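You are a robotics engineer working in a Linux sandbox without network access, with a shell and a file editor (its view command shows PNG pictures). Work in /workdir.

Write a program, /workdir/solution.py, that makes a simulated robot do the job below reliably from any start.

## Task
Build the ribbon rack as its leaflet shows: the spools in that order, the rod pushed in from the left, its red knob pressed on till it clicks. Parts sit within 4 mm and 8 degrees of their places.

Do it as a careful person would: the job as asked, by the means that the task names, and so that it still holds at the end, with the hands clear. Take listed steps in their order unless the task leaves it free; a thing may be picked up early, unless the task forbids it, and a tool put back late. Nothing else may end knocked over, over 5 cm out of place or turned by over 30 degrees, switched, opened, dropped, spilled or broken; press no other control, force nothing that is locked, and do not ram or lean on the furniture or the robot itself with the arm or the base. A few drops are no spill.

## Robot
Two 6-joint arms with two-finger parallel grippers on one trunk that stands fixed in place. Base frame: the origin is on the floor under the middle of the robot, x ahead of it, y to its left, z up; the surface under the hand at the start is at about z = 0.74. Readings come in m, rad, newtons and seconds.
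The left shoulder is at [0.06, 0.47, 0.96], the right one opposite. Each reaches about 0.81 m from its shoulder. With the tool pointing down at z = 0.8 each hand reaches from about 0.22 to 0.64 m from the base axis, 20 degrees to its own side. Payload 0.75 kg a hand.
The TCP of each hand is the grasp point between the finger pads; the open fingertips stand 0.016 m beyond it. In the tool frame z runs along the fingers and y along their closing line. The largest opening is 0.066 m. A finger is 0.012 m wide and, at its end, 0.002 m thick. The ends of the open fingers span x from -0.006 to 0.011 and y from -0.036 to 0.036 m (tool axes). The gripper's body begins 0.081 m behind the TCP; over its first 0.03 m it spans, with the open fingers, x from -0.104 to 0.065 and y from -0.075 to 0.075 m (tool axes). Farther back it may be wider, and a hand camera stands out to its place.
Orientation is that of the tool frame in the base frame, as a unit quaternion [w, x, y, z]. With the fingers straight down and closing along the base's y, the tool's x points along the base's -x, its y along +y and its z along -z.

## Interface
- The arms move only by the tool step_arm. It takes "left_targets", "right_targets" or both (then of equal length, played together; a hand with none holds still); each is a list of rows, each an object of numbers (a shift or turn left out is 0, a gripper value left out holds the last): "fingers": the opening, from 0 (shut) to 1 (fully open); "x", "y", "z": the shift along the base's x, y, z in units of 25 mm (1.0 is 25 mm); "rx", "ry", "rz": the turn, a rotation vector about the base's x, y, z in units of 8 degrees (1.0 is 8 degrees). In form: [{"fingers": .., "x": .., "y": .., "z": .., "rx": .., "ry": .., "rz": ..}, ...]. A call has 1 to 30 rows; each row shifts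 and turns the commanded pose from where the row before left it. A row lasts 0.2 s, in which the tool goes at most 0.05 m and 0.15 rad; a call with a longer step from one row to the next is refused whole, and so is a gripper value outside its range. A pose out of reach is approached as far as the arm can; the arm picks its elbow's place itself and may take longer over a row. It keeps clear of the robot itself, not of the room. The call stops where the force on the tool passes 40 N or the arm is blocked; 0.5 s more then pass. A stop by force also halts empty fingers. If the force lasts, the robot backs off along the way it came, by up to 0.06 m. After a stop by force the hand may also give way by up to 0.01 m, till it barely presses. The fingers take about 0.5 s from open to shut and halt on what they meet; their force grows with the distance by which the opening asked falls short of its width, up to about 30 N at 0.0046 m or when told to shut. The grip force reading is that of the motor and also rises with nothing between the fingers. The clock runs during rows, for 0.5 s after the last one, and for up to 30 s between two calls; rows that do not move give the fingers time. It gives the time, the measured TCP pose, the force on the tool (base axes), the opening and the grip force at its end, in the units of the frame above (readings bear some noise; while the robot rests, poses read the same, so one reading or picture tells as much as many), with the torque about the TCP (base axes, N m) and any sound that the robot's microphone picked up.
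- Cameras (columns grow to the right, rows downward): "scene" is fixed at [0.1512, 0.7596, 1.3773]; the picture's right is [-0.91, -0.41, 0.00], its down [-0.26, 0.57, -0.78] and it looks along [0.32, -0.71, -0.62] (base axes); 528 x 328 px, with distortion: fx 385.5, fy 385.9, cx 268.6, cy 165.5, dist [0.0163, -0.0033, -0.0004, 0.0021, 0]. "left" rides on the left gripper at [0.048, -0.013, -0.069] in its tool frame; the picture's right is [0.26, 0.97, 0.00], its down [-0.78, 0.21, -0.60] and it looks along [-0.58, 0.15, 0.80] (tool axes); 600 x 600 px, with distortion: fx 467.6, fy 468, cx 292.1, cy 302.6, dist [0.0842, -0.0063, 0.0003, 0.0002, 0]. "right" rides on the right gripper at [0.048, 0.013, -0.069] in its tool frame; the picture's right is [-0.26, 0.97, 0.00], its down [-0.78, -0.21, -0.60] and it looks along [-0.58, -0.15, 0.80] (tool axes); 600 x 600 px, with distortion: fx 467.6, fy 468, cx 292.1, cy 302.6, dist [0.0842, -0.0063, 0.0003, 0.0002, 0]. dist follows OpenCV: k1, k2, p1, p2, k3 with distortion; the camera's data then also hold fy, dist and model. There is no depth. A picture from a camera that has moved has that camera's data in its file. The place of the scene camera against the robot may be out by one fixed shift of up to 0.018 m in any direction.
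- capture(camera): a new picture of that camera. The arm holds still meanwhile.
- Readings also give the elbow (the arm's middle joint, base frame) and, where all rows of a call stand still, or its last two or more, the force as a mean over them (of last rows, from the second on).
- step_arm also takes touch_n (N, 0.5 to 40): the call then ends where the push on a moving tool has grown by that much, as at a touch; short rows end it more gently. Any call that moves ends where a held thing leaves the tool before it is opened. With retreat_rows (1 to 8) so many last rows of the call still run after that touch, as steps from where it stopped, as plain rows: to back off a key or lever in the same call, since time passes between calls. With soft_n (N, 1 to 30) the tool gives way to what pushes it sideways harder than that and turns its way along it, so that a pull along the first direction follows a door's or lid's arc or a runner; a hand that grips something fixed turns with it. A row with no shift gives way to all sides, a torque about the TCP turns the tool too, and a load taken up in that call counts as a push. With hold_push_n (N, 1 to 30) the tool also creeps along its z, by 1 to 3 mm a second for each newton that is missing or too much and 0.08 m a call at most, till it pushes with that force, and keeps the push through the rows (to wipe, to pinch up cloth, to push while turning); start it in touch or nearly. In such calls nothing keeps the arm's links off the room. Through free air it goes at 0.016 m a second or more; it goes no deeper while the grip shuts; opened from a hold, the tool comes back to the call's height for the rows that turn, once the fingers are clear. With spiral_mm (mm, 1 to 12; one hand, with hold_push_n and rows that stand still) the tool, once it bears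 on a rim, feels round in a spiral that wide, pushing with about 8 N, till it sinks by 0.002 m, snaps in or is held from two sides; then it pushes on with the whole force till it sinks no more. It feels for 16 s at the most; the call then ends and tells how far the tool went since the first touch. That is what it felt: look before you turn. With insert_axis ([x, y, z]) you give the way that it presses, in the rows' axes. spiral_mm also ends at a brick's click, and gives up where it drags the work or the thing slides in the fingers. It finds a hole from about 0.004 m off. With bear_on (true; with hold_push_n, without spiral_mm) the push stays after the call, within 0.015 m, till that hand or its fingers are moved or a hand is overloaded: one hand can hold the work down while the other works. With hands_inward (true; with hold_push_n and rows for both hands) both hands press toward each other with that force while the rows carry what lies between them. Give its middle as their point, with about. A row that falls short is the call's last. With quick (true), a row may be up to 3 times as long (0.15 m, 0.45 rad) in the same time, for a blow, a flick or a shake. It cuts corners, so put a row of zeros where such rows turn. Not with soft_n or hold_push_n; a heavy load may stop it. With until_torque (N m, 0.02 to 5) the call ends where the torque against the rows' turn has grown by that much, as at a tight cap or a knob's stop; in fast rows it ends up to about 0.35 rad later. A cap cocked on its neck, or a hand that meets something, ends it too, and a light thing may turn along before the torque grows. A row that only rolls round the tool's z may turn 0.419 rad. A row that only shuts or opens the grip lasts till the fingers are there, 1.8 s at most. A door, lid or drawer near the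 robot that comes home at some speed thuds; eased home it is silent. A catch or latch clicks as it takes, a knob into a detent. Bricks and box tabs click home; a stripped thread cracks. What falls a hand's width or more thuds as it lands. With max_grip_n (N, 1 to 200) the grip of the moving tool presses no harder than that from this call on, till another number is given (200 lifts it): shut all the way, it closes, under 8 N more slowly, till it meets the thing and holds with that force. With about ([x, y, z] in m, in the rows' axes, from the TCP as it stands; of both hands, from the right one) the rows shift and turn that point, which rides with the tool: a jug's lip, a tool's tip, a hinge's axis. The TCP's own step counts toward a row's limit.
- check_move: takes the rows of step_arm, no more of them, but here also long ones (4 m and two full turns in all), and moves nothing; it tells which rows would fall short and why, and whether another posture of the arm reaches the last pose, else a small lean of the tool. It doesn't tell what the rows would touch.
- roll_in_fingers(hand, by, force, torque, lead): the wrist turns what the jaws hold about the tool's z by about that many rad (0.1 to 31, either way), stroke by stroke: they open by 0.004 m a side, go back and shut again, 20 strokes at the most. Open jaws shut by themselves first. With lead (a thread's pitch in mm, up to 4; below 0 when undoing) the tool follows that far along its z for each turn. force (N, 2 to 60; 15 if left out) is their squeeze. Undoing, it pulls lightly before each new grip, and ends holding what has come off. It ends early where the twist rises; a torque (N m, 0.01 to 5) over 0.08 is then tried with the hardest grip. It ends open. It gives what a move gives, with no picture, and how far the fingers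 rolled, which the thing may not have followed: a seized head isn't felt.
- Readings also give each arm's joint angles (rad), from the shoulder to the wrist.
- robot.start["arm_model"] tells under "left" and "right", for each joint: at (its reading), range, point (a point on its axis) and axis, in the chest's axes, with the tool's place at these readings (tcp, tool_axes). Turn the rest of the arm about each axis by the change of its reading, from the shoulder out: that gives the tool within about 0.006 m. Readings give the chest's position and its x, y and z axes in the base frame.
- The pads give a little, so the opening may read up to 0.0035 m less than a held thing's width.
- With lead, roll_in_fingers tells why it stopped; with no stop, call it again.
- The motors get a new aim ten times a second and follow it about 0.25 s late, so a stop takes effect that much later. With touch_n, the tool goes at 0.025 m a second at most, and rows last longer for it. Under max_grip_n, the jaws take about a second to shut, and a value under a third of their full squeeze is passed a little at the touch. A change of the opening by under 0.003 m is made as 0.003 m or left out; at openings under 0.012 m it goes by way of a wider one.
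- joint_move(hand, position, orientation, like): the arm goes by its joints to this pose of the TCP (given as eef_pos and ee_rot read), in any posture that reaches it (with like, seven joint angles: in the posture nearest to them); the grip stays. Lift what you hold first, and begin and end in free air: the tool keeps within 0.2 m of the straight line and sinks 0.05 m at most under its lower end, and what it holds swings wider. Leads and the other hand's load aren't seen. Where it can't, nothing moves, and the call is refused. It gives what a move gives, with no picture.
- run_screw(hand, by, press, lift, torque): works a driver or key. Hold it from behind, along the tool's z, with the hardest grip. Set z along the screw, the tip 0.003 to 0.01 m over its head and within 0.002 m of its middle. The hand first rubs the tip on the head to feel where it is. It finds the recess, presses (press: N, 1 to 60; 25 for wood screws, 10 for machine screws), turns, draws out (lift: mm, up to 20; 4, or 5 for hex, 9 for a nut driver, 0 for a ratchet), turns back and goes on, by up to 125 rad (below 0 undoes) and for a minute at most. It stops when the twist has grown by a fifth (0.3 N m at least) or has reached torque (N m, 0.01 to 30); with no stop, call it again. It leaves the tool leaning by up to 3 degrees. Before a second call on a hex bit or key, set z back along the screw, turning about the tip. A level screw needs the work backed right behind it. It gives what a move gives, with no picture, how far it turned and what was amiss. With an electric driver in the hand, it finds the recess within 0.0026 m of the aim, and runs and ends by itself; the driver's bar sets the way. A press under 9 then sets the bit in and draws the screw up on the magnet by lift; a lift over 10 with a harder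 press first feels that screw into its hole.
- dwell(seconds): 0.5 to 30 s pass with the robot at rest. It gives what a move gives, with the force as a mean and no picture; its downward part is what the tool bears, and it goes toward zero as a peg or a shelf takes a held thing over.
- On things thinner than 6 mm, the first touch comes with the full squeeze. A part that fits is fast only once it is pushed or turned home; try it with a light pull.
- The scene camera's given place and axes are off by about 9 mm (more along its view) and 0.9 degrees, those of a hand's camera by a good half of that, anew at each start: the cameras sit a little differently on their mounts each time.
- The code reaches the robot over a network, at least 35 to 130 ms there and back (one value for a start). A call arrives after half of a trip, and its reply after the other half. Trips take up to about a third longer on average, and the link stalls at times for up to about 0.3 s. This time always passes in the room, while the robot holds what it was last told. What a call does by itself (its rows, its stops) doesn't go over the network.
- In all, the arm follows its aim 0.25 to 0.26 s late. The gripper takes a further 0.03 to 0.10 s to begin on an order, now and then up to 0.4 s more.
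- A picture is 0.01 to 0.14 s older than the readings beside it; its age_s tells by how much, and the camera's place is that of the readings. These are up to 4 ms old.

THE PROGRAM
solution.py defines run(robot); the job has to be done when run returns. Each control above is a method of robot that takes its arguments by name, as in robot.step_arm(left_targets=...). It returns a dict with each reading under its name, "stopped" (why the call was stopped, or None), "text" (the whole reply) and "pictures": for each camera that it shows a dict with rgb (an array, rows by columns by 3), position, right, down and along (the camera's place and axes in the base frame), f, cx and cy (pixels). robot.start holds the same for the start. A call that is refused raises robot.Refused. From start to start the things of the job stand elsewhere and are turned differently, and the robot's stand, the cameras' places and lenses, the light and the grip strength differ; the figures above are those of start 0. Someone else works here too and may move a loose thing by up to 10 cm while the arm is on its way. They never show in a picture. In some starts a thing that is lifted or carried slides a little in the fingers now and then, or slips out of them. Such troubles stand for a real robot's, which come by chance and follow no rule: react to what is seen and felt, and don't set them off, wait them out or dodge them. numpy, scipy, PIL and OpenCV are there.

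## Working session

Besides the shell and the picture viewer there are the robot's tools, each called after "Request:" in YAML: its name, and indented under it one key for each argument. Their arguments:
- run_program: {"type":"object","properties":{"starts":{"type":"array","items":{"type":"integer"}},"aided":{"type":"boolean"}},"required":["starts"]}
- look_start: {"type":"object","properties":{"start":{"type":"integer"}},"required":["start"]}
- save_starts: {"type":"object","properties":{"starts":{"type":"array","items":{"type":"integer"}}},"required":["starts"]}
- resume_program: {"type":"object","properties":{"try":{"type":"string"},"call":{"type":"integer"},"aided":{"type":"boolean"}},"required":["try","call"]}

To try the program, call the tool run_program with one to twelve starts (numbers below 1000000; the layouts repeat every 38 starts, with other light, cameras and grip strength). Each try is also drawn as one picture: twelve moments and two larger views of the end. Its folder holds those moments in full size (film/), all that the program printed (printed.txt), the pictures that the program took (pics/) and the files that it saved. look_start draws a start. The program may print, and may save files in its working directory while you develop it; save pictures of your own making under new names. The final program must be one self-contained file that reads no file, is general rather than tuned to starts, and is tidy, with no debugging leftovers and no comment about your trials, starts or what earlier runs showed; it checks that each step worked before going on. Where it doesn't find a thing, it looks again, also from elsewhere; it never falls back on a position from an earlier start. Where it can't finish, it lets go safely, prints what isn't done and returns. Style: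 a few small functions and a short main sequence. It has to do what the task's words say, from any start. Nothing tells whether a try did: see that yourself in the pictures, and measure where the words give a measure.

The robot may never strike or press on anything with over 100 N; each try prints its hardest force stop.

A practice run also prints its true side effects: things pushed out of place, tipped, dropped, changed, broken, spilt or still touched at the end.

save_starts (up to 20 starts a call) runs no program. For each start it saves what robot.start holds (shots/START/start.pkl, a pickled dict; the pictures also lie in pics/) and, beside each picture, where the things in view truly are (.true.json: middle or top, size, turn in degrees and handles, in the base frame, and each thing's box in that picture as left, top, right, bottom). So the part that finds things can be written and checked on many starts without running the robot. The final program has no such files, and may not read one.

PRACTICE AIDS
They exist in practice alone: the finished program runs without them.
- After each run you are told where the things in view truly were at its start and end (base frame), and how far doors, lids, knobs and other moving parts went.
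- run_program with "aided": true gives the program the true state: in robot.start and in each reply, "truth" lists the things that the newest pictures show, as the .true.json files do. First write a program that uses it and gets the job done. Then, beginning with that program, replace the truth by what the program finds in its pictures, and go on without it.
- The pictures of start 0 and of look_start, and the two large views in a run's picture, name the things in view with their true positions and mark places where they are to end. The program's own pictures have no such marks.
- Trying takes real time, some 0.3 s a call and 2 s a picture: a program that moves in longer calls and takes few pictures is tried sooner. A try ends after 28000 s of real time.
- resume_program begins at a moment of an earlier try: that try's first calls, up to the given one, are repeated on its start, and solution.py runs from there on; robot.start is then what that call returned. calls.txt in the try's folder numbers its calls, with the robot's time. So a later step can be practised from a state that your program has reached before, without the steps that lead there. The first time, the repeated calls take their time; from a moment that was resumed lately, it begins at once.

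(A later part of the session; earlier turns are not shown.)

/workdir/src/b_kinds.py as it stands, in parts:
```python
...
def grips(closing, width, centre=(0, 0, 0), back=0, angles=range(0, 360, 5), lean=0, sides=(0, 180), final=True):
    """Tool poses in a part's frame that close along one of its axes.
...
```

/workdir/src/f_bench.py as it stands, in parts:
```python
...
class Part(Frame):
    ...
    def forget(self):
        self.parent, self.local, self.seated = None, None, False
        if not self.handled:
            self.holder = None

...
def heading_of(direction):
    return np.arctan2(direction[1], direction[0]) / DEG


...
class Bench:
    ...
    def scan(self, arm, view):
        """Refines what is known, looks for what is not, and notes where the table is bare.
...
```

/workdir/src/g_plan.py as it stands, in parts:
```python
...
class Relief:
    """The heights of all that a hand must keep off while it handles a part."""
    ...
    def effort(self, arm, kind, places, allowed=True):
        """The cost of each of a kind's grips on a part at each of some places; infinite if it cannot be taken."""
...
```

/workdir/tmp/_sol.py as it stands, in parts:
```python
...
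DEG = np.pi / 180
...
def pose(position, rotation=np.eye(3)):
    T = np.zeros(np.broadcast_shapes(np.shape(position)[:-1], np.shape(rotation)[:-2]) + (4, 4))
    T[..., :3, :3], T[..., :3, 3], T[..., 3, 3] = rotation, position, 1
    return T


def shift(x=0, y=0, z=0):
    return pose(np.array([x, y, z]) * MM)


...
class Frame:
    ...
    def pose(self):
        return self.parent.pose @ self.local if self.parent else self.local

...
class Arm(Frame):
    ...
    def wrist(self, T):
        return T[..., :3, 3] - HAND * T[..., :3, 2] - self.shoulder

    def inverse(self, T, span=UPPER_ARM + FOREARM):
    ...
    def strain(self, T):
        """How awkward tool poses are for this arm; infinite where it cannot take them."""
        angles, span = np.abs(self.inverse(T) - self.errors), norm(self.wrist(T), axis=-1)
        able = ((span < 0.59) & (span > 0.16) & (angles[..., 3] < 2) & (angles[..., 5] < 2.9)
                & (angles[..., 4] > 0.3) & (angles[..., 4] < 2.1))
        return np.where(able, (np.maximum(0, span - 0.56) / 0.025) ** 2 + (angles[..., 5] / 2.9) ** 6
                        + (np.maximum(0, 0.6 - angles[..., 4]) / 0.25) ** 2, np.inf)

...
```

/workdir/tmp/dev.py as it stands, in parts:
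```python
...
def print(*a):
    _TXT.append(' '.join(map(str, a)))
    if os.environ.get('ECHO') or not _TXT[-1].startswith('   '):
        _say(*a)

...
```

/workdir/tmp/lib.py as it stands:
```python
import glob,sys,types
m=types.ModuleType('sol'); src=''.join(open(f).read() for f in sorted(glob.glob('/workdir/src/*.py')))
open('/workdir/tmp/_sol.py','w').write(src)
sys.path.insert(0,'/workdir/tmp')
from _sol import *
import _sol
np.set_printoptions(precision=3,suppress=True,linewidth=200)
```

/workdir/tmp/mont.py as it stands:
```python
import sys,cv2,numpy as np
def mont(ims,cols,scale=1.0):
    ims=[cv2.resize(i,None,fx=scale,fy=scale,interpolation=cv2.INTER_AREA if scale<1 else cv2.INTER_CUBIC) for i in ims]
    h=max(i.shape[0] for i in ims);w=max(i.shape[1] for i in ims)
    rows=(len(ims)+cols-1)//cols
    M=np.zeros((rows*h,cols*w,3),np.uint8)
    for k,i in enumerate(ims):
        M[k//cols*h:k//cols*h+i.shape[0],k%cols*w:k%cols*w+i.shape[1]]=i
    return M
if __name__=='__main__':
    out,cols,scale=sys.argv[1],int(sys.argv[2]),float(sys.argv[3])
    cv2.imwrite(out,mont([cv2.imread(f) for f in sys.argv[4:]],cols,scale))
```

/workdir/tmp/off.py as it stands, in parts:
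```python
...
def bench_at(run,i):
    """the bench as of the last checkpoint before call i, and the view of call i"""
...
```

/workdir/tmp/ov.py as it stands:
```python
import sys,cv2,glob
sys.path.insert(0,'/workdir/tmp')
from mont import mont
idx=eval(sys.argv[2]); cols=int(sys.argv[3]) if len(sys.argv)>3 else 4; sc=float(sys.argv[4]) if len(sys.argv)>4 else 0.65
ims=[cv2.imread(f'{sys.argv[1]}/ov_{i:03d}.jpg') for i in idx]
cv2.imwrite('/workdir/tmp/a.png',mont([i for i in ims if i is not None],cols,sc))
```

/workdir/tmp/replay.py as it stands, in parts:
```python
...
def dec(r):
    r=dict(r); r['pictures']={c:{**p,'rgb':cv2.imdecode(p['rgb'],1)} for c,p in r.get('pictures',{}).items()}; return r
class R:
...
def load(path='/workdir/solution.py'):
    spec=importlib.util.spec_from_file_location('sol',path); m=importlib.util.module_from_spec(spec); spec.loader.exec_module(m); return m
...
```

Request:
run_program:
  starts: [2016,2029,2014]
  aided: true

```text
start 2016: the program ran to its end; ended at 1254 s after 887 calls; force stops 0; side effects: none; picture: runs/030_start2016/film.png
truly, at the start (base frame, m): end plate middle [0.289, -0.129, 0.779], turned -77.0 degrees; end plate middle [0.299, -0.175, 0.779], turned -77.0 degrees; measuring bar middle [0.285, 0.011, 0.749], turned 122.0 degrees; ribbon spool middle [0.488, -0.135, 0.771], turned 179.0 degrees; ribbon spool middle [0.488, -0.063, 0.771], turned 179.0 degrees; ribbon spool middle [0.487, -0.171, 0.771], turned 179.0 degrees; ribbon spool middle [0.488, -0.099, 0.771], turned 179.0 degrees; ribbon rod middle [0.285, 0.347, 0.748], turned 96.0 degrees; rod knob middle [0.3, 0.196, 0.751], turned -169.0 degrees; slotted holder middle [0.312, -0.148, 0.75], turned -77.0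 degrees; ribbon rack base middle [0.443, 0.095, 0.762], turned -90.0 degrees; card reel holder middle [0.488, -0.117, 0.751], turned -91.0 degrees; ribbon rack leaflet middle [0.671, 0.235, 0.873], turned -104.0 degrees
truly, at the end (base frame, m): end plate middle [0.439, 0.004, 0.779], turned -93.0 degrees; end plate middle [0.447, 0.174, 0.779], turned -93.0 degrees; measuring bar middle [0.41, 0.09, 0.776], turned 87.0 degrees; ribbon spool middle [0.464, 0.142, 0.791], turned 177.0 degrees; ribbon spool middle [0.462, 0.106, 0.791], turned -3.0 degrees; ribbon spool middle [0.461, 0.07, 0.791], turned -3.0 degrees; ribbon spool middle [0.459, 0.034, 0.791], turned -3.0 degrees; ribbon rod middle [0.461, 0.091, 0.791], turned 177.0 degrees; slotted holder middle [0.312, -0.15, 0.75], turned -78.0 degrees; ribbon rack base middle [0.449, 0.089, 0.762], turned -93.0 degrees; card reel holder middle [0.488, -0.12, 0.751], turned -91.0 degrees; spool pin middle [0.335, 0.49, 0.781], turned 0.0 degrees; cone holder middle [0.445, 0.485, 0.76], turned 0.0 degrees; ribbon rack leaflet middle [0.671, 0.235, 0.873], turned -104.0 degrees; spool pin middle [0.335, 0.53, 0.781], turned 0.0 degrees; pin holder middle [0.335, 0.53, 0.751], turned -90.0 degrees
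rod caught 10 [ 0.5 17.3 -0.3]
rod caught 10 [ 0.4 17.  -0.1]
rod caught 10 [ 0.8 17.3  0.3]
Trouble: the rod catches on its way
rod caught 10 [ 0.2 18.5 -0.7]
rod caught 10 [ 0.8 17.4 -0.1]
rod caught 10 [ 0.4 18.8 -0. ]
Trouble: the rod catches on its way
!! 872 step_arm None ['heard: snap']
The rack is built.
calls 888 clock 1253.7 real 1861 cpu 184

start 2029: the program ran to its end; ended at 1028 s after 708 calls; force stops 0; side effects: none; picture: runs/030_start2029/film.png
truly, at the start (base frame, m): end plate middle [0.323, -0.099, 0.779], turned -71.0 degrees; end plate middle [0.339, -0.145, 0.779], turned -71.0 degrees; measuring bar middle [0.29, 0.07, 0.749], turned -114.0 degrees; ribbon spool middle [0.489, -0.078, 0.771], turned 173.0 degrees; ribbon spool middle [0.498, -0.007, 0.771], turned 173.0 degrees; ribbon spool middle [0.485, -0.114, 0.771], turned 173.0 degrees; ribbon spool middle [0.493, -0.042, 0.771], turned 173.0 degrees; ribbon rod middle [0.276, 0.348, 0.748], turned 89.0 degrees; rod knob middle [0.441, 0.301, 0.751], turned 173.0 degrees; slotted holder middle [0.349, -0.116, 0.75], turned -71.0 degrees; card reel holder middle [0.491, -0.06, 0.751], turned -97.0 degrees; ribbon rack base middle [0.443, 0.145, 0.762], turned -90.0 degrees; spool pin middle [0.335, 0.54, 0.781], turned 0.0 degrees; ribbon rack leaflet middle [0.667, 0.048, 0.873], turned -93.0 degrees; cone holder middle [0.445, 0.535, 0.76], turned 0.0 degrees; spool pin middle [0.335, 0.58, 0.781], turned 0.0 degrees
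truly, at the end (base frame, m): end plate middle [0.436, 0.06, 0.779], turned -90.0 degrees; end plate middle [0.437, 0.23, 0.779], turned -90.0 degrees; measuring bar middle [0.403, 0.145, 0.776], turned -90.0 degrees; ribbon spool middle [0.455, 0.198, 0.791], turned 0.0 degrees; ribbon spool middle [0.455, 0.162, 0.791], turned 180.0 degrees; ribbon spool middle [0.455, 0.126, 0.791], turned 0.0 degrees; ribbon spool middle [0.455, 0.09, 0.791], turned 180.0 degrees; ribbon rod middle [0.455, 0.148, 0.791], turned 180.0 degrees; rod knob middle [0.455, 0.043, 0.791], turned 180.0 degrees; slotted holder middle [0.349, -0.121, 0.75], turned -71.0 degrees; ribbon rack base middle [0.443, 0.145, 0.762], turned -90.0 degrees; card reel holder middle [0.491, -0.059, 0.751], turned -96.0 degrees; spool pin middle [0.335, 0.54, 0.781], turned 0.0 degrees; ribbon rack leaflet middle [0.667, 0.048, 0.873], turned -93.0 degrees; cone holder middle [0.445, 0.535, 0.76], turned 0.0 degrees; spool pin middle [0.335, 0.58, 0.781], turned 0.0 degrees
Trouble: no hand can get at the rod
!! 693 step_arm None ['heard: snap']
The rack is built.
calls 709 clock 1027.8 real 1411 cpu 136

start 2014: the program ran to its end; ended at 879 s after 617 calls; force stops 0; side effects: none; picture: runs/030_start2014/film.png
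truly, at the start (base frame, m): end plate middle [0.315, -0.157, 0.779], turned -60.0 degrees; end plate middle [0.339, -0.198, 0.779], turned -60.0 degrees; measuring bar middle [0.37, 0.05, 0.749], turned 111.0 degrees; ribbon spool middle [0.448, -0.168, 0.771], turned 177.0 degrees; ribbon spool middle [0.452, -0.096, 0.771], turned 177.0 degrees; ribbon spool middle [0.446, -0.204, 0.771], turned 177.0 degrees; ribbon spool middle [0.45, -0.132, 0.771], turned 177.0 degrees; ribbon rod middle [0.302, 0.311, 0.748], turned 82.0 degrees; rod knob middle [0.452, 0.24, 0.751], turned 175.0 degrees; ribbon rack base middle [0.493, 0.095, 0.762], turned -90.0 degrees; slotted holder middle [0.343, -0.168, 0.75], turned -60.0 degrees; card reel holder middle [0.449, -0.15, 0.751], turned -93.0 degrees
truly, at the end (base frame, m): end plate middle [0.487, 0.009, 0.779], turned -90.0 degrees; end plate middle [0.486, 0.179, 0.779], turned -90.0 degrees; measuring bar middle [0.453, 0.094, 0.776], turned 91.0 degrees; ribbon spool middle [0.505, 0.148, 0.791], turned 0.0 degrees; ribbon spool middle [0.505, 0.112, 0.791], turned -180.0 degrees; ribbon spool middle [0.505, 0.076, 0.791], turned 0.0 degrees; ribbon spool middle [0.506, 0.04, 0.791], turned 0.0 degrees; rod knob middle [0.452, 0.24, 0.751], turned 175.0 degrees; slotted holder middle [0.341, -0.172, 0.75], turned -61.0 degrees; card reel holder middle [0.447, -0.158, 0.751], turned -93.0 degrees; ribbon rack base middle [0.493, 0.094, 0.762], turned -90.0 degrees; spool pin middle [0.385, 0.53, 0.781], turned 0.0 degrees; cone holder middle [0.495, 0.485, 0.76], turned 0.0 degrees; pin holder middle [0.385, 0.53, 0.751], turned -90.0 degrees; spool pin middle [0.385, 0.57, 0.781], turned 0.0 degrees
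Trouble: no hand can get at the rod
Trouble: no hand can get at the rod
Trouble: no hand can get at the rod
Trouble: no hand can get at the rod
Trouble: no hand can get at the rod
Trouble: no hand can get at the rod
Not seen in place: rod, knob
calls 618 clock 878.7 real 1200 cpu 108
```

```bash
cd /workdir; grep -A14 "== locate.* rod" runs/030_start2014/log.txt | grep -E "==|rod|bar|Trouble" | cut -c1-190 | head -24; echo; grep -A22 "== locate.* rod" runs/030_start2029/log.txt | grep -E "==|rod|Trouble" | cut -c1-190 | head -20
```

```text
   == locate #568 t=772 rod
   ov103 #571 l rod              ok m 0.94 d 0.94 sh 1.00 su 0 step [ 0.   0.   0.1 -0.1 -0.  -0. ] at [297.4 311.7 747.7] yaw 80.9 ERR [-4.6  0.7 -0.3] (yaw 82.0 tilt 92)
Trouble: no hand can get at the rod
   == recover #571 t=782 
   == verify #573 t=786 
   ov105 #576 l measuring bar    ok m 0.96 d 0.97 sh 0.89 su 2 step [-0.1 -0.7 -0.  -0.5  2.6 -0.1] at [449.9  95.5 775.1] yaw 90.6 ERR [-3.1  1.5 -0.9] (yaw 91.0 tilt 0)
   lies measuring bar [-0.   1.1 -1.4 -1.1 -0.1 -0.2]
   == locate #576 t=791 rod
   ov106 #578 l measuring bar    NO m 0.80 d 1.00 sh 0.04 su 0 step [ 1.4 -0.1  1.1 -0.1 -0.1  0. ] at [449.8  95.6 775. ] yaw 90.6 ERR [-3.2  1.6 -1. ] (yaw 91.0 tilt 0)
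   ov106 #578 l rod              ok m 0.94 d 0.95 sh 1.00 su 0 step [ 0.   0.   0.  -0.1 -0.  -0. ] at [297.9 312.2 747.7] yaw 80.9 ERR [-4.1  1.2 -0.3] (yaw 82.0 tilt 92)
Trouble: no hand can get at the rod
   == recover #578 t=797 
   == verify #580 t=800 
   ov108 #583 l measuring bar    ok m 0.97 d 0.98 sh 0.87 su 0 step [-0.1 -0.1  0.1  0.2  0.1  0.1] at [449.8  95.6 775.1] yaw 90.6 ERR [-3.2  1.6 -0.9] (yaw 91.0 tilt 0)
   lies measuring bar [-0.1  1.  -1.4 -0.9 -0.  -0.1]
   == locate #583 t=805 rod
   ov109 #585 l measuring bar    NO m 0.80 d 1.00 sh 0.06 su 0 step [ 1.9 -0.   1.4 -0.  -0.1  0. ] at [449.8  95.6 775.1] yaw 90.6 ERR [-3.2  1.6 -0.9] (yaw 91.0 tilt 0)
   ov109 #585 l rod              ok m 0.96 d 0.97 sh 1.00 su 0 step [ 0.   0.   0.2 -0.1 -0.  -0. ] at [298.1 312.2 747.7] yaw 80.8 ERR [-3.9  1.2 -0.3] (yaw 82.0 tilt 92)
Trouble: no hand can get at the rod
   == recover #585 t=811 
   == verify #587 t=814 
   ov111 #590 l measuring bar    ok m 0.97 d 0.98 sh 0.89 su 0 step [ 0.  -0.1 -0.1  0.1  0.   0. ] at [450.1  95.6 775. ] yaw 90.6 ERR [-2.9  1.6 -1. ] (yaw 91.0 tilt 0)
   lies measuring bar [-0.   0.9 -1.5 -0.8 -0.  -0.1]
   == locate #592 t=824 rod

   == locate #518 t=751 rod
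   ov95 #521 l rod              ok m 0.95 d 0.95 sh 1.00 su 0 step [-0.  -0.   0.1 -0.1  0.   0. ] at [274.5 347.2 747.8] yaw 88.0 ERR [-1.5 -0.8 -0.2] (yaw 89.0 tilt 92)
Trouble: no hand can get at the rod
   == recover #521 t=761 
   == verify #523 t=765 
   == locate #524 t=765 rod
   ov97 #526 l rod              ok m 0.94 d 0.95 sh 1.00 su 0 step [-0.  -0.   0.1 -0.1  0.   0. ] at [274.7 347.5 747.7] yaw 88.0 ERR [-1.3 -0.5 -0.3] (yaw 89.0 tilt 92)
   leg rod left 2.7 False
   == grasp #526 t=767 left rod w 0.022 tcp [278. 444. 764.] yaw -92 tilt 23 lean -0
   ov98 #528 l rod              ok m 0.98 d 0.99 sh 1.00 su 0 step [ 0.4  0.3  0.  -0.   0.  -0.1] at [274.6 348.1 747.8] yaw 87.9 ERR [-1.4  0.1 -0.2] (yaw 89.0 tilt 92)
   ov99 #530 l rod              ok m 0.79 d 0.99 sh 1.00 su 0 step [ 0.   0.2  0.  -0.   0.   0. ] at [274.7 348.4 747.8] yaw 87.9 ERR [-1.3  0.4 -0.2] (yaw 89.0 tilt 92)
```

```bash
cd /workdir; n=$(grep -n "== thread" runs/030_start2016/log.txt | head -1 | cut -d: -f1); tail -n +$n runs/030_start2016/log.txt | grep -E "==| rod  |out |caught|entry|Trouble|right end plate|jolt" | cut -c1-200 | head -75
```

```text
   == thread #526 t=723 left rod tcp [453. 191. 805.] yaw -91 tilt 25 lean -0
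   ov100 #529 r rod              ok m 0.88 d 0.84 sh 0.94 su 1 step [ 2.1 -1.3  0.3  0.2 -0.  -0.3] at [453.8 318.4 896.7] yaw 89.6 ERR [-1.2 -2.6 -0.3] (yaw 48.0 tilt 90)
   ov101 #530 l right end plate  NO m 1.00 d 1.00 sh 0.07 su 0 step [ 0.1 -0.1  0.1 -0.1 -0.1 -0. ] at [432.6   5.2 778.9] yaw 89.4 ERR [-4.4 -4.8 -0.1] (yaw -90.0 tilt 0)
   ov101 #530 l rod              NO m 0.44 d 0.64 sh 0.91 su 0 step [-0.2  0.2  0.2  0.1 -0.   0.2] at [455.6 318.1 896.2] yaw 89.5 ERR [ 0.6 -2.9 -0.8] (yaw 47.0 tilt 90)
   ov102 #532 r rod              ok m 0.99 d 0.96 sh 0.91 su 1 step [-0.7  0.4 -0.4  0.1  0.1  0.1] at [453.  316.1 803. ] yaw 88.8 ERR [-1.  -2.9 -1. ] (yaw -24.0 tilt 90)
   ov103 #533 l right end plate  ok m 0.81 d 0.86 sh 0.14 su 0 step [-0.1 -0.1 -0.3  0.2  0.1  0. ] at [432.9   5.3 778.7] yaw 89.4 ERR [-4.1 -4.7 -0.3] (yaw -90.0 tilt 0)
   ov103 #533 l rod              ok m 0.71 d 0.91 sh 0.91 su 1 step [-0.2 -0.4  0.5 -0.1  0.  -0.2] at [453.2 315.2 803.3] yaw 88.6 ERR [-0.8 -3.8 -0.7] (yaw -25.0 tilt 90)
   ov104 #535 r rod              ok m 1.00 d 0.98 sh 0.85 su 0 step [-0.1  0.3  0.2 -0.2  0.   0. ] at [454.3 305.3 791.7] yaw 89.8 ERR [-1.7 -4.7  0.7] (yaw 42.0 tilt 90)
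   ov105 #536 l right end plate  NO m 0.83 d 0.83 sh 0.09 su 0 step [ 0.1 -0.  -0.1  0.1  0.   0. ] at [432.9   5.3 778.7] yaw 89.4 ERR [-4.1 -4.7 -0.3] (yaw -90.0 tilt 0)
   ov105 #536 l rod              ok m 0.70 d 0.90 sh 0.91 su 0 step [-0.1 -0.2 -0.1  0.   0.  -0. ] at [455.4 305.4 791.1] yaw 89.9 ERR [-0.6 -4.6  0.1] (yaw 63.0 tilt 90)
   entry [  0.1 -12.6   1.3   0.    0.2   0.1]
   ov106 #556 r rod              ok m 0.99 d 0.97 sh 0.76 su 0 step [ 0.1  0.1  0.1 -0.4 -0.   0. ] at [454.6 276.  792.4] yaw 89.7 ERR [-2.4 -3.   0.4] (yaw -20.0 tilt 90)
   ov107 #557 l right end plate  NO m 0.79 d 0.80 sh 0.08 su 0 step [ 0.2 -0.  -0.2  0.1 -0.   0.1] at [432.6   4.9 778.7] yaw 88.7 ERR [-4.4 -4.1 -0.3] (yaw -90.0 tilt 0)
   ov107 #557 l rod              ok m 0.68 d 0.88 sh 0.86 su 0 step [ 0.  -0.2  0.1 -0.1  0.  -0. ] at [455.5 274.3 791.8] yaw 89.6 ERR [-1.5 -4.7 -0.2] (yaw -21.0 tilt 90)
   out 180 [ -2.1 181.3  -0.1] at [440.6  90.2 762.4] yaw 88.8 ERR [-3.4 -3.8  0.4] (yaw -91.0 tilt 0)
   ov108 #559 r rod              ok m 0.99 d 0.95 sh 0.66 su 0 step [ 0.2 -0.1  0.4 -0.5 -0.   0. ] at [454.  246.2 791.8] yaw 89.1 ERR [-3.  -4.8  0.8] (yaw -139.0 tilt 90)
   ov109 #560 l right end plate  NO m 0.90 d 0.91 sh 0.09 su 0 step [ 0.  -0.  -0.1  0.  -0.   0.1] at [432.7   4.8 778.7] yaw 88.8 ERR [-4.3 -4.2 -0.3] (yaw -90.0 tilt 0)
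   ov109 #560 l rod              ok m 0.69 d 0.89 sh 0.76 su 0 step [ 0.   0.2 -0.2 -0.1 -0.   0.1] at [455.4 246.1 791.5] yaw 89.1 ERR [-1.6 -3.9  0.5] (yaw -136.0 tilt 90)
   out 154 [ -0.8 153.2  -1.1] at [440.6  90.2 762.4] yaw 88.8
   ov110 #563 r right end plate  ok m 0.99 d 0.86 sh 0.64 su 1 step [-0.   0.6  0.1 -0.6 -0.2  0.4] at [432.9   5.2 778.7] yaw 89.3 ERR [-4.1 -3.8 -0.3] (yaw -90.0 tilt 0)
   ov110 #563 r rod              ok m 0.99 d 0.97 sh 0.53 su 1 step [-0.  -0.1 -0.2 -1.1 -0.   0.1] at [453.9 209.5 792.6] yaw 88.8 ERR [-3.1 -4.5  1.6] (yaw -69.0 tilt 90)
   ov111 #564 l right end plate  ok m 0.92 d 0.94 sh 0.12 su 0 step [-0.1 -0.  -0.2  0.1  0.  -0. ] at [433.2   5.3 778.6] yaw 89.2 ERR [-3.8 -3.7 -0.4] (yaw -90.0 tilt 0)
   ov111 #564 l rod              ok m 0.89 d 0.94 sh 0.61 su 0 step [-0.1  0.3  0.2  0.3  0.   0. ] at [455.8 209.7 792.2] yaw 88.8 ERR [-2.2 -4.3  1.2] (yaw -58.0 tilt 90)
   out 118 [  0.2 116.4  -0.2] at [441.2  90.5 762.4] yaw 88.8 ERR [-2.8 -3.5  0.4] (yaw -91.0 tilt 0)
   ov112 #566 r right end plate  ok m 1.00 d 0.82 sh 0.62 su 0 step [ 0.   0.2  0.  -0.1 -0.1  0. ] at [433.1   5.4 778.6] yaw 89.3 ERR [-3.9 -3.6 -0.4] (yaw -90.0 tilt 0)
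   ov112 #566 r rod              ok m 1.00 d 0.94 sh 0.41 su 0 step [ 0.1 -0.1  0.2 -0.5 -0.   0. ] at [453.8 175.4 793.5] yaw 88.6 ERR [-4.2 -4.6  1.5] (yaw -68.0 tilt 90)
   ov113 #567 l right end plate  NO m 0.95 d 0.96 sh 0.10 su 0 step [-0.  -0.  -0.2  0.1 -0.1 -0. ] at [433.    5.4 778.6] yaw 89.3 ERR [-4.  -3.6 -0.4] (yaw -90.0 tilt 0)
   ov113 #567 l rod              ok m 0.90 d 0.96 sh 0.48 su 1 step [-0.1  0.3 -0.   0.2  0.  -0.1] at [455.3 175.7 792.7] yaw 88.5 ERR [-2.7 -4.3  0.7] (yaw -63.0 tilt 90)
   out 82 [ 1.  82.5  0. ] at [441.1  90.4 762.4] yaw 88.8 ERR [-2.9 -3.6  0.4] (yaw -91.0 tilt 0)
   ov114 #569 r right end plate  ok m 1.00 d 0.82 sh 0.62 su 0 step [-0.   0.2  0.  -0.1 -0.  -0. ] at [432.9   5.3 778.6] yaw 89.2 ERR [-4.1 -3.7 -0.4] (yaw -90.0 tilt 0)
   ov114 #569 r rod              ok m 0.98 d 0.89 sh 0.30 su 0 step [ 0.1 -0.4  0.  -0.8 -0.   0. ] at [453.7 139.  792.9] yaw 88.7 ERR [-3.3 -4.   0.9] (yaw -91.0 tilt 90)
   ov115 #570 l right end plate  NO m 0.89 d 0.92 sh 0.10 su 0 step [-0.2 -0.  -0.3  0.1 -0.  -0.1] at [432.9   5.  778.6] yaw 89.2 ERR [-4.1 -4.  -0.4] (yaw -90.0 tilt 0)
   ov115 #570 l rod              ok m 0.93 d 0.96 sh 0.36 su 1 step [-0.1  0.3 -0.1  0.1  0.  -0.2] at [454.8 139.3 792.1] yaw 88.5 ERR [-3.2 -3.7  0.1] (yaw -86.0 tilt 90)
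   out 46 [ 1.2 46.5 -0.2] at [441.   90.  762.4] yaw 88.7 ERR [-3.  -4.   0.4] (yaw -91.0 tilt 0)
   ov116 #572 r right end plate  NO m 0.45 d 0.38 sh 0.62 su 2 step [ 0.1 -0.6  0.  -0.1 -0.   0.2] at [433.5   3.9 778.6] yaw 88.8 ERR [-3.5 -2.1 -0.4] (yaw -91.0 tilt 3)
   ov116 #572 r rod              ok m 1.00 d 0.93 sh 0.16 su 1 step [ 0.2 -0.7  0.1 -1.2 -0.   0.1] at [455.3 108.7 792.6] yaw 88.9 ERR [-3.7 -4.3  0.6] (yaw -57.0 tilt 89)
   ov117 #573 l right end plate  NO m 0.95 d 0.76 sh 0.10 su 0 step [-0.   0.   0.1  0.  -0.1 -0. ] at [434.    3.7 778.6] yaw 88.7 ERR [-3.  -2.3 -0.4] (yaw -91.0 tilt 3)
   ov117 #573 l rod              ok m 0.93 d 0.92 sh 0.25 su 0 step [ 0.   0.5 -0.   0.1  0.   0. ] at [456.7 108.5 792.5] yaw 88.8 ERR [-2.3 -4.5  0.5] (yaw -58.0 tilt 89)
   out 10 [ 0.5 17.3 -0.3] at [442.9  88.5 762.4] yaw 88.3 ERR [-2.1 -4.5  0.4] (yaw -91.0 tilt 0)
rod caught 10 [ 0.5 17.3 -0.3]
   ov118 #576 r right end plate  ok m 0.97 d 0.81 sh 0.62 su 9 step [ 0.1 -1.3  0.   1.2  0.1 -0.3] at [433.9   3.  778.6] yaw 88.5 ERR [-3.1 -4.  -0.4] (yaw -91.0 tilt 2)
   ov118 #576 r rod              ok m 1.00 d 0.96 sh 0.17 su 0 step [ 0.1 -0.4 -0.1 -0.2 -0.   0. ] at [456.  107.9 792. ] yaw 88.8 ERR [-3.  -5.1  0. ] (yaw -150.0 tilt 90)
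   ov119 #577 l right end plate  NO m 0.95 d 0.83 sh 0.09 su 0 step [-0.3 -0.  -0.1  0.  -0.1 -0. ] at [434.2   2.9 778.7] yaw 88.4 ERR [-2.8 -4.1 -0.3] (yaw -91.0 tilt 2)
   ov119 #577 l rod              ok m 0.93 d 0.97 sh 0.25 su 0 step [0.  0.4 0.1 0.1 0.  0. ] at [456.9 107.9 791.4] yaw 88.8 ERR [-2.1 -5.1 -0.6] (yaw -150.0 tilt 90)
   out 10 [ 0.4 17.  -0.1] at [443.   88.3 762.4] yaw 88.2 ERR [-2.  -4.7  0.4] (yaw -91.0 tilt 0)
rod caught 10 [ 0.4 17.  -0.1]
   ov120 #580 r right end plate  ok m 0.99 d 0.79 sh 0.63 su 2 step [-0.3  0.5 -0.1 -0.4  0.  -0.1] at [433.8   3.8 778.6] yaw 88.4 ERR [-3.2 -4.2 -0.4] (yaw -91.0 tilt 0)
   ov120 #580 r rod              ok m 1.00 d 0.94 sh 0.17 su 0 step [ 0.1 -0.2 -0.  -0.4 -0.   0. ] at [455.2 108.1 792.2] yaw 88.3 ERR [-3.8 -4.9  1.2] (yaw 160.0 tilt 90)
   ov121 #581 l right end plate  NO m 0.86 d 0.78 sh 0.10 su 0 step [-0.3 -0.1 -0.   0.  -0.  -0. ] at [433.8   3.2 778.6] yaw 88.4 ERR [-3.2 -3.8 -0.4] (yaw -91.0 tilt 1)
   ov121 #581 l rod              ok m 0.93 d 0.94 sh 0.25 su 0 step [ 0.   0.4  0.   0.1 -0.   0. ] at [456.4 108.5 791.8] yaw 88.4 ERR [-2.6 -4.5  0.8] (yaw 166.0 tilt 90)
   out 10 [ 0.8 17.3  0.3] at [442.7  88.5 762.4] yaw 88.2 ERR [-2.3 -4.5  0.4] (yaw -91.0 tilt 0)
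rod caught 10 [ 0.8 17.3  0.3]
Trouble: the rod catches on its way
   == recover #584 t=803 
   == set_down #586 t=809 left rod tcp [370. -69. 765.] yaw -75 tilt 19 lean -0
   ov122 #589 l rod              ok m 0.64 d 0.84 sh 0.91 su 1 step [ 0.   0.6  0.3 -0.1 -0.   0.2] at [ 399.4 -161.2  778.2] yaw 106.2 ERR [-6.6 -3.2 -2.8] (yaw 115.0 tilt 91)
   ov123 #596 l rod              ok m 0.85 d 0.87 sh 1.00 su 1 step [-0.4 -2.6 -0.1  0.  -0.  -0.1] at [ 395.4 -164.8  747.6] yaw 105.0 ERR [-6.6 -2.8 -0.4] (yaw 106.0 tilt 92)
   == verify #597 t=828 
   ov125 #600 l right end plate  ok m 0.91 d 0.99 sh 0.55 su 0 step [-0.3 -0.1 -0.1 -0.5 -0.3 -0.2] at [432.    3.1 778.4] yaw 88.1 ERR [-5.  -4.9 -0.6] (yaw -91.0 tilt 0)
   lies right end plate [ 0.2 -0.6 -1.1  0.2 -0.1 -0.1]
   == locate #600 t=833 rod
   ov126 #603 r right end plate  ok m 1.00 d 0.83 sh 0.63 su 1 step [0.  0.4 0.7 0.  0.4 0. ] at [433.3   3.4 779.2] yaw 88.3 ERR [-3.7 -4.6  0.2] (yaw -91.0 tilt 0)
   ov126 #603 r rod              ok m 0.91 d 0.89 sh 1.00 su 0 step [-0.  -0.  -0.3  0.1 -0.  -0. ] at [ 398.  -165.8  747.5] yaw 105.1 ERR [-4.  -3.8 -0.5] (yaw 106.0 tilt 92)
   == grasp #604 t=852 left rod w 0.022 tcp [373. -72. 764.] yaw -75 tilt 28 lean -0
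   ov127 #606 l rod              ok m 0.83 d 0.86 sh 1.00 su 0 step [ 1.3  1.7 -0.3  0.1 -0.   0.2] at [ 398.9 -164.2  747.5] yaw 105.3 ERR [-3.1 -2.2 -0.5] (yaw 106.0 tilt 92)
   ov128 #608 l rod              ok m 0.67 d 0.87 sh 1.00 su 0 step [ 0.   0.2 -0.1  0.1 -0.   0. ] at [ 398.9 -164.   747.4] yaw 105.3 ERR [-3.1 -2.  -0.6] (yaw 106.0 tilt 92)
   == thread #625 t=876 left rod tcp [457. 189. 804.] yaw -92 tilt 30 lean -0
   ov129 #629 r rod              ok m 0.98 d 0.94 sh 0.92 su 1 step [-2.5  1.  -1.9  0.2  0.2 -0.1] at [461.4 312.2 901.8] yaw 88.2 ERR [ 0.4 -2.8 -0.2] (yaw -86.0 tilt 90)
   ov130 #630 l rod              NO m 0.36 d 0.56 sh 0.91 su 1 step [-0.1 -0.1  0.7  0.1  0.   0.2] at [461.8 313.  901.6] yaw 88.3 ERR [ 0.8 -2.  -0.4] (yaw -86.0 tilt 90)
   ov131 #632 r rod              ok m 1.00 d 0.98 sh 0.91 su 1 step [ 0.  -0.8 -0.3  0.3 -0.   0.1] at [462.2 315.5 803. ] yaw 88.5 ERR [-0.8 -2.5 -1. ] (yaw -42.0 tilt 90)
   ov132 #633 l right end plate  NO m 0.91 d 0.92 sh 0.10 su 0 step [ 0.  -0.2 -0.7  0.1 -0.   0. ] at [433.5   3.8 779.3] yaw 88.2 ERR [-3.5 -4.2  0.3] (yaw -91.0 tilt 0)
   ov132 #633 l rod              ok m 0.68 d 0.88 sh 0.91 su 1 step [-0.1  0.   0.6 -0.2 -0.  -0.3] at [461.7 314.7 803.7] yaw 88.1 ERR [-0.3 -3.3 -0.3] (yaw -44.0 tilt 90)
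   ov133 #635 r rod              ok m 0.99 d 0.96 sh 0.92 su 0 step [ 0.1 -0.3  0.1  0.1 -0.   0. ] at [461.6 302.5 791. ] yaw 88.7 ERR [-2.4 -4.5  1. ] (yaw 6.0 tilt 90)
   ov134 #636 l right end plate  NO m 0.12 d 0.27 sh 0.06 su 0 step [ 0.1 -0.1 -0.4  0.1 -0.   0. ] at [433.4   3.9 779.3] yaw 88.2 ERR [-3.6 -4.1  0.3] (yaw -91.0 tilt 0)
   ov134 #636 l rod              ok m 0.68 d 0.88 sh 0.91 su 0 step [-0.1  0.2 -0.  -0.1  0.   0. ] at [462.7 302.6 790. ] yaw 88.6 ERR [-0.3 -4.4  0. ] (yaw 7.0 tilt 90)
```

```bash
cd /workdir; python3 tmp/ov.py runs/030_start2016 "[114,116,118,115,117,119]" 3 1.0; cd tmp; cat > pl.py <<'EOF'
from off import *
b,arm,view=bench_at(sys.argv[1],int(sys.argv[2])); part=b.parts[int(sys.argv[3])]
part.forget(); b.scan(arm,view); kind=part.kind
print('part',part.pose[:3,3],heading_of(part.pose[:,1]),'errors',b.left.errors/DEG)
relief,goal=Relief(b,part),b.base.pose@part.place
for arm in b.arms:
    take=relief.effort(arm,kind,part.pose[None])[0]
    fit=relief.effort(arm,kind,goal[None],kind.final&(arm.side in kind.fitters))[0]
    ent=arm.strain(goal@shift(*kind.entry)@kind.grips)
    print(arm.side,'take',take[:7],np.isfinite(take).sum(),'\n fit',fit[:7],'\n entry',ent[:7],'\n strain take',arm.strain(part.pose@kind.grips)[:7], 'goal', arm.strain(goal@kind.grips)[:7])
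    if arm is b.left:
        for nm,T in (('take',part.pose@kind.grips[:7]),('entry',goal@shift(*kind.entry)@kind.grips[:7]),('goal',goal@kind.grips[:7])): print(nm,(arm.inverse(T)-arm.errors)[::3], norm(arm.wrist(T),axis=-1)[::3])
EOF
python3 pl.py 030_start2014 571 7
```

```text
part [0.313 0.406 0.751] 80.91336035903724 errors [ 0.045 -0.111  0.039  0.321  1.115 -2.263]
left take [2.671 2.442 2.397 2.53  2.742 3.028 3.384] 47 
 fit [inf inf inf inf inf inf inf] 
 entry [0.047 0.068 0.096 0.129 0.168 0.21  0.254] 
 strain take [0.442 0.364 0.391 0.515 0.639 0.756 0.864] goal [0.008 0.013 0.022 0.037 0.059 0.09  0.131]
take [[-0.081  0.277  2.449 -0.507  0.468  2.141]
 [ 0.113  0.362  2.413 -0.81   0.66   2.596]
 [ 0.268  0.5    2.34  -0.91   0.891  2.83 ]] [0.26 0.27 0.29]
entry [[-0.075  0.545  1.714 -0.348  0.869  1.741]
 [ 0.042  0.584  1.726 -0.665  0.943  2.062]
 [ 0.144  0.668  1.709 -0.908  1.091  2.308]] [0.439 0.437 0.441]
goal [[-0.473  0.694  1.427 -0.301  0.897  1.293]
 [-0.377  0.672  1.552 -0.688  0.808  1.671]
 [-0.286  0.705  1.629 -1.081  0.86   2.067]] [0.495 0.472 0.457]
right take [inf inf inf inf inf inf inf] 0 
 fit [inf inf inf inf inf inf inf] 
 entry [inf inf inf inf inf inf inf] 
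 strain take [inf inf inf inf inf inf inf] goal [inf inf inf inf inf inf inf]
```

View /workdir/tmp/a.png

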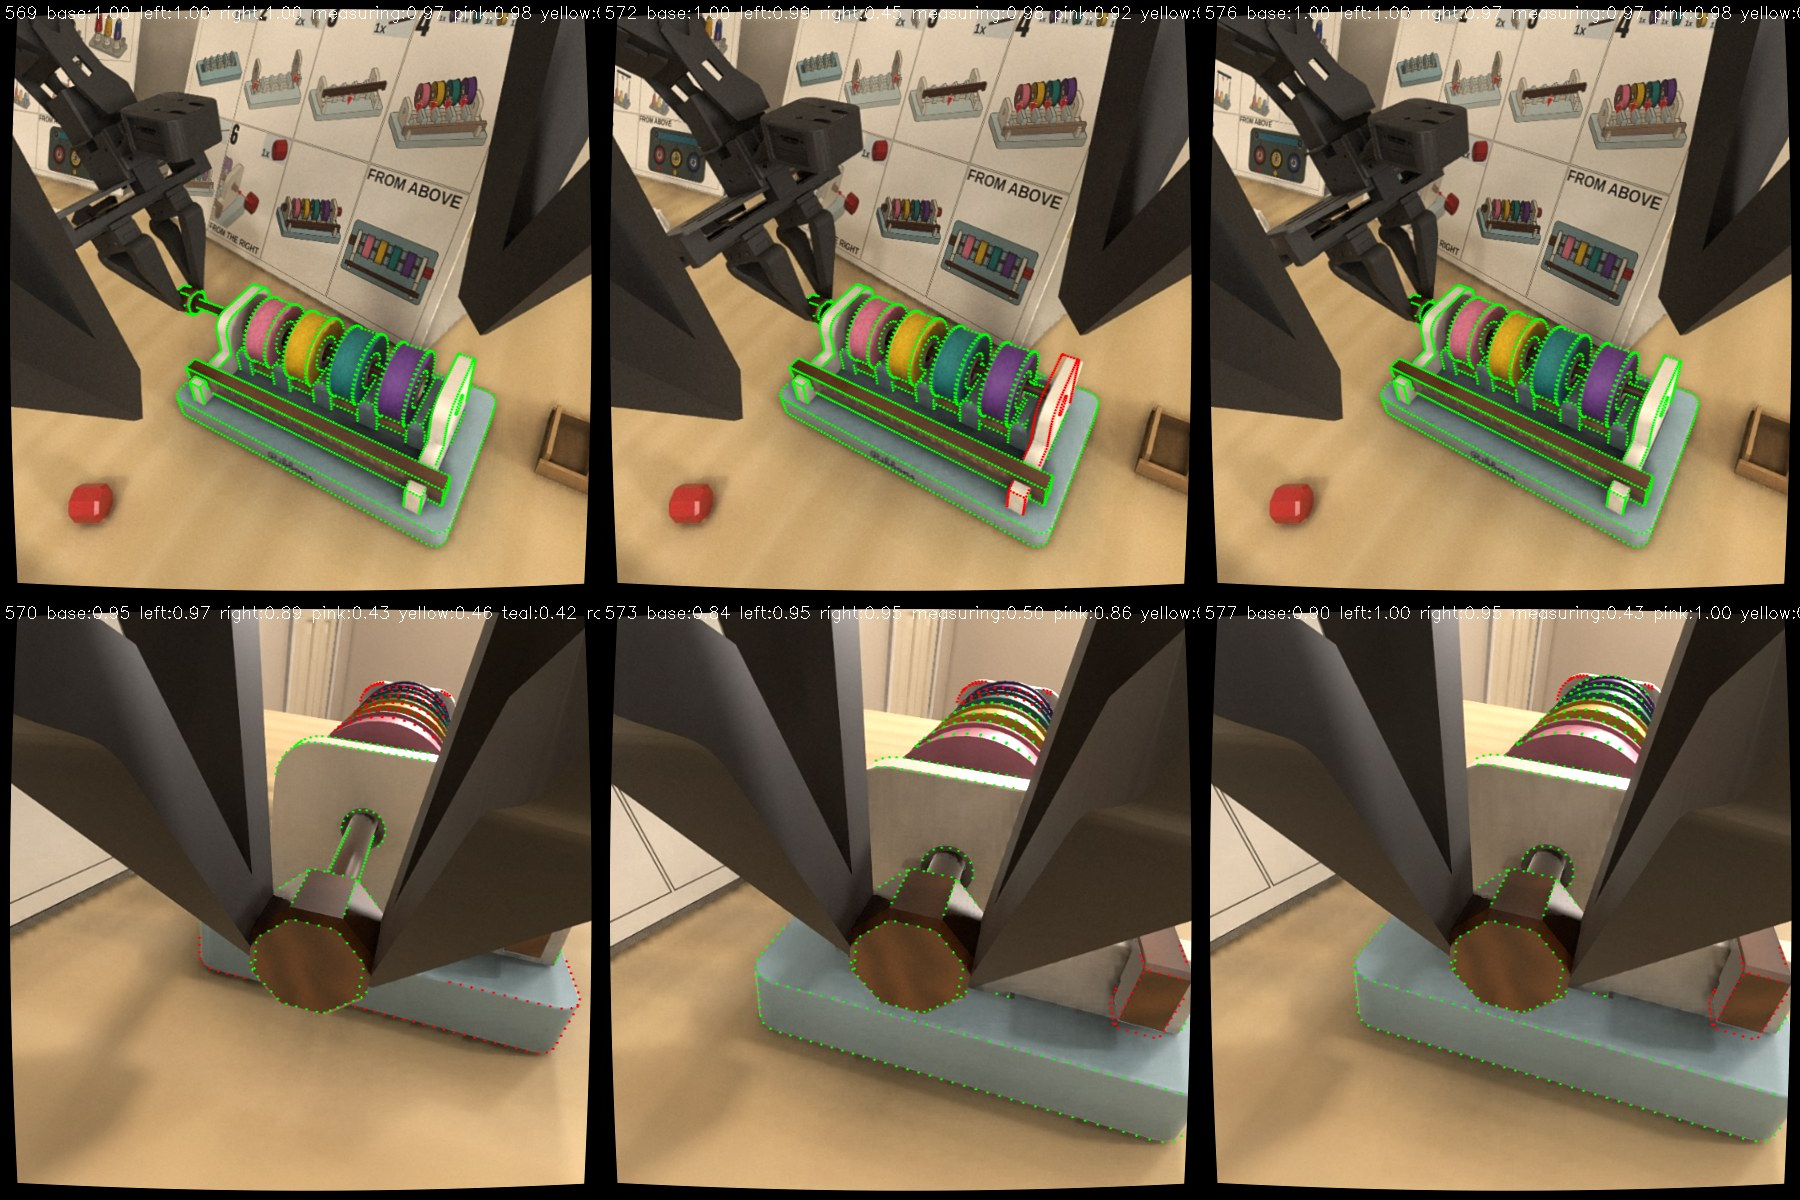

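```bash
cd /workdir/tmp; grep -n -E "out (46|10|-1)|== thread" ../runs/030_start2016/log.txt | cut -c1-100; python3 - <<'EOF'
import pickle,numpy as np,cv2
from replay import dec
from mont import mont
L=pickle.load(open('../runs/030_start2016/log.pkl','rb'))
ims=[]
for i in range(560,760):
    n,kw,r=L[i]
    if n=='capture' and kw['camera']=='right':
        t=r['truth']; rod=[x for x in t if x['name']=='ribbon rod']
        if not rod or rod[0]['centre'][2]>0.8 or rod[0]['centre'][1]>0.15 or rod[0]['centre'][2]<0.78: continue
        base=[x for x in t if 'base' in x['name']][0]; a=np.radians(base['yaw']+90); R=np.array([[np.cos(a),np.sin(a),0],[-np.sin(a),np.cos(a),0],[0,0,1]])
        f=lambda x:(R@(np.array(x['centre'])-base['centre'])*1e3+[0,0,22]).round(1).tolist()
        print(i,'rod',f(rod[0]),rod[0]['tilt'],'| spools',[f(x)[::2] for x in t if x['name']=='ribbon spool'],'plates',[(f(x)[2],x['tilt']) for x in t if x['name']=='end plate'])
        if i in(572,576,580) or len(ims)<8 and rod[0]['centre'][1]<0.115:
            im=dec(r)['pictures']['right']['rgb'][::-1,::-1,::-1]
            ims.append(cv2.resize(np.clip(im[335:455,380:500]*1.6,0,255).astype(np.uint8),None,fx=4,fy=4,interpolation=cv2.INTER_CUBIC))
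print(rod[0] if rod else '')
cv2.imwrite('a.png',mont(ims,4,1))
EOF
```

```text
727:   == thread #526 t=723 left rod tcp [453. 191. 805.] yaw -91 tilt 25 lean -0
860:   out 46 [ 1.2 46.5 -0.2] at [441.   90.  762.4] yaw 88.7 ERR [-3.  -4.   0.4] (yaw -91.0 tilt 
878:   out 10 [ 0.5 17.3 -0.3] at [442.9  88.5 762.4] yaw 88.3 ERR [-2.1 -4.5  0.4] (yaw -91.0 tilt 
898:   out 10 [ 0.4 17.  -0.1] at [443.   88.3 762.4] yaw 88.2 ERR [-2.  -4.7  0.4] (yaw -91.0 tilt 
918:   out 10 [ 0.8 17.3  0.3] at [442.7  88.5 762.4] yaw 88.2 ERR [-2.3 -4.5  0.4] (yaw -91.0 tilt 
971:   == thread #625 t=876 left rod tcp [457. 189. 804.] yaw -92 tilt 30 lean -0
1090:   out 46 [ 1.1 47.2  0.5] at [443.2  88.2 762.4] yaw 88.1 ERR [-2.8 -4.8  0.4] (yaw -91.0 tilt
1106:   out 10 [ 0.2 18.5 -0.7] at [444.8  86.2 762.4] yaw 87.6 ERR [-2.2 -3.8  0.4] (yaw -92.0 tilt
1123:   out 10 [ 0.8 17.4 -0.1] at [445.3  85.8 762.4] yaw 87.4 ERR [-2.7 -4.2  0.4] (yaw -92.0 tilt
1140:   out 10 [ 0.4 18.8 -0. ] at [445.4  86.  762.4] yaw 87.3 ERR [-2.6 -4.   0.4] (yaw -92.0 tilt
1187:   == thread #718 t=1026 left rod tcp [460. 186. 804.] yaw -93 tilt 30 lean 0
1309:   out 46 [ 0.9 47.6 -0.9] at [445.5  85.6 762.5] yaw 87.4 ERR [-2.5 -4.4  0.5] (yaw -92.0 tilt
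1325:   out 10 [ 0.8 14.9 -0.1] at [446.4  85.  762.5] yaw 87.0 ERR [-2.6 -4.   0.5] (yaw -93.0 tilt
1341:   out -1 [ 1.  -1.1  0.7] at [446.4  85.4 762.5] yaw 86.9 ERR [-2.6 -3.6  0.5] (yaw -93.0 tilt
569 rod [12.1, 49.2, 52.0] 90 | spools [[12.1, 51.0], [11.7, 51.0], [12.3, 51.0], [11.9, 51.0]] plates [(39.0, 0), (39.0, 2)]
572 rod [13.6, 20.2, 52.0] 89 | spools [[13.1, 51.0], [12.7, 51.0], [12.3, 51.0], [12.0, 51.0]] plates [(39.0, 3), (39.0, 2)]
576 rod [13.6, 20.2, 52.0] 90 | spools [[13.1, 51.0], [12.7, 51.0], [12.3, 51.0], [12.0, 51.0]] plates [(39.0, 2), (39.0, 3)]
580 rod [13.6, 20.2, 51.0] 90 | spools [[13.1, 51.0], [12.7, 51.0], [12.3, 51.0], [12.0, 51.0]] plates [(39.0, 0), (39.0, 1)]
664 rod [13.1, 50.2, 52.0] 90 | spools [[12.1, 51.0], [11.7, 51.0], [11.3, 51.0], [11.0, 51.0]] plates [(39.0, 0), (39.0, 2)]
667 rod [13.3, 21.5, 53.0] 89 | spools [[12.1, 51.0], [12.4, 51.0], [12.7, 52.0], [15.0, 53.0]] plates [(39.0, 4), (39.0, 2)]
671 rod [12.3, 20.4, 52.0] 89 | spools [[12.1, 51.0], [11.4, 51.0], [11.7, 51.0], [10.9, 51.0]] plates [(39.0, 2), (39.0, 3)]
675 rod [12.2, 22.4, 52.0] 90 | spools [[12.1, 51.0], [11.4, 51.0], [11.7, 51.0], [10.9, 51.0]] plates [(39.0, 0), (39.0, 1)]
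{'name': 'ribbon rod', 'centre': [0.464, 0.176, 0.791], 'size': [0.022, 0.022, 0.21], 'yaw': -59.0, 'tilt': 89, 'foot_top_z': [0.779, 0.804]}
```

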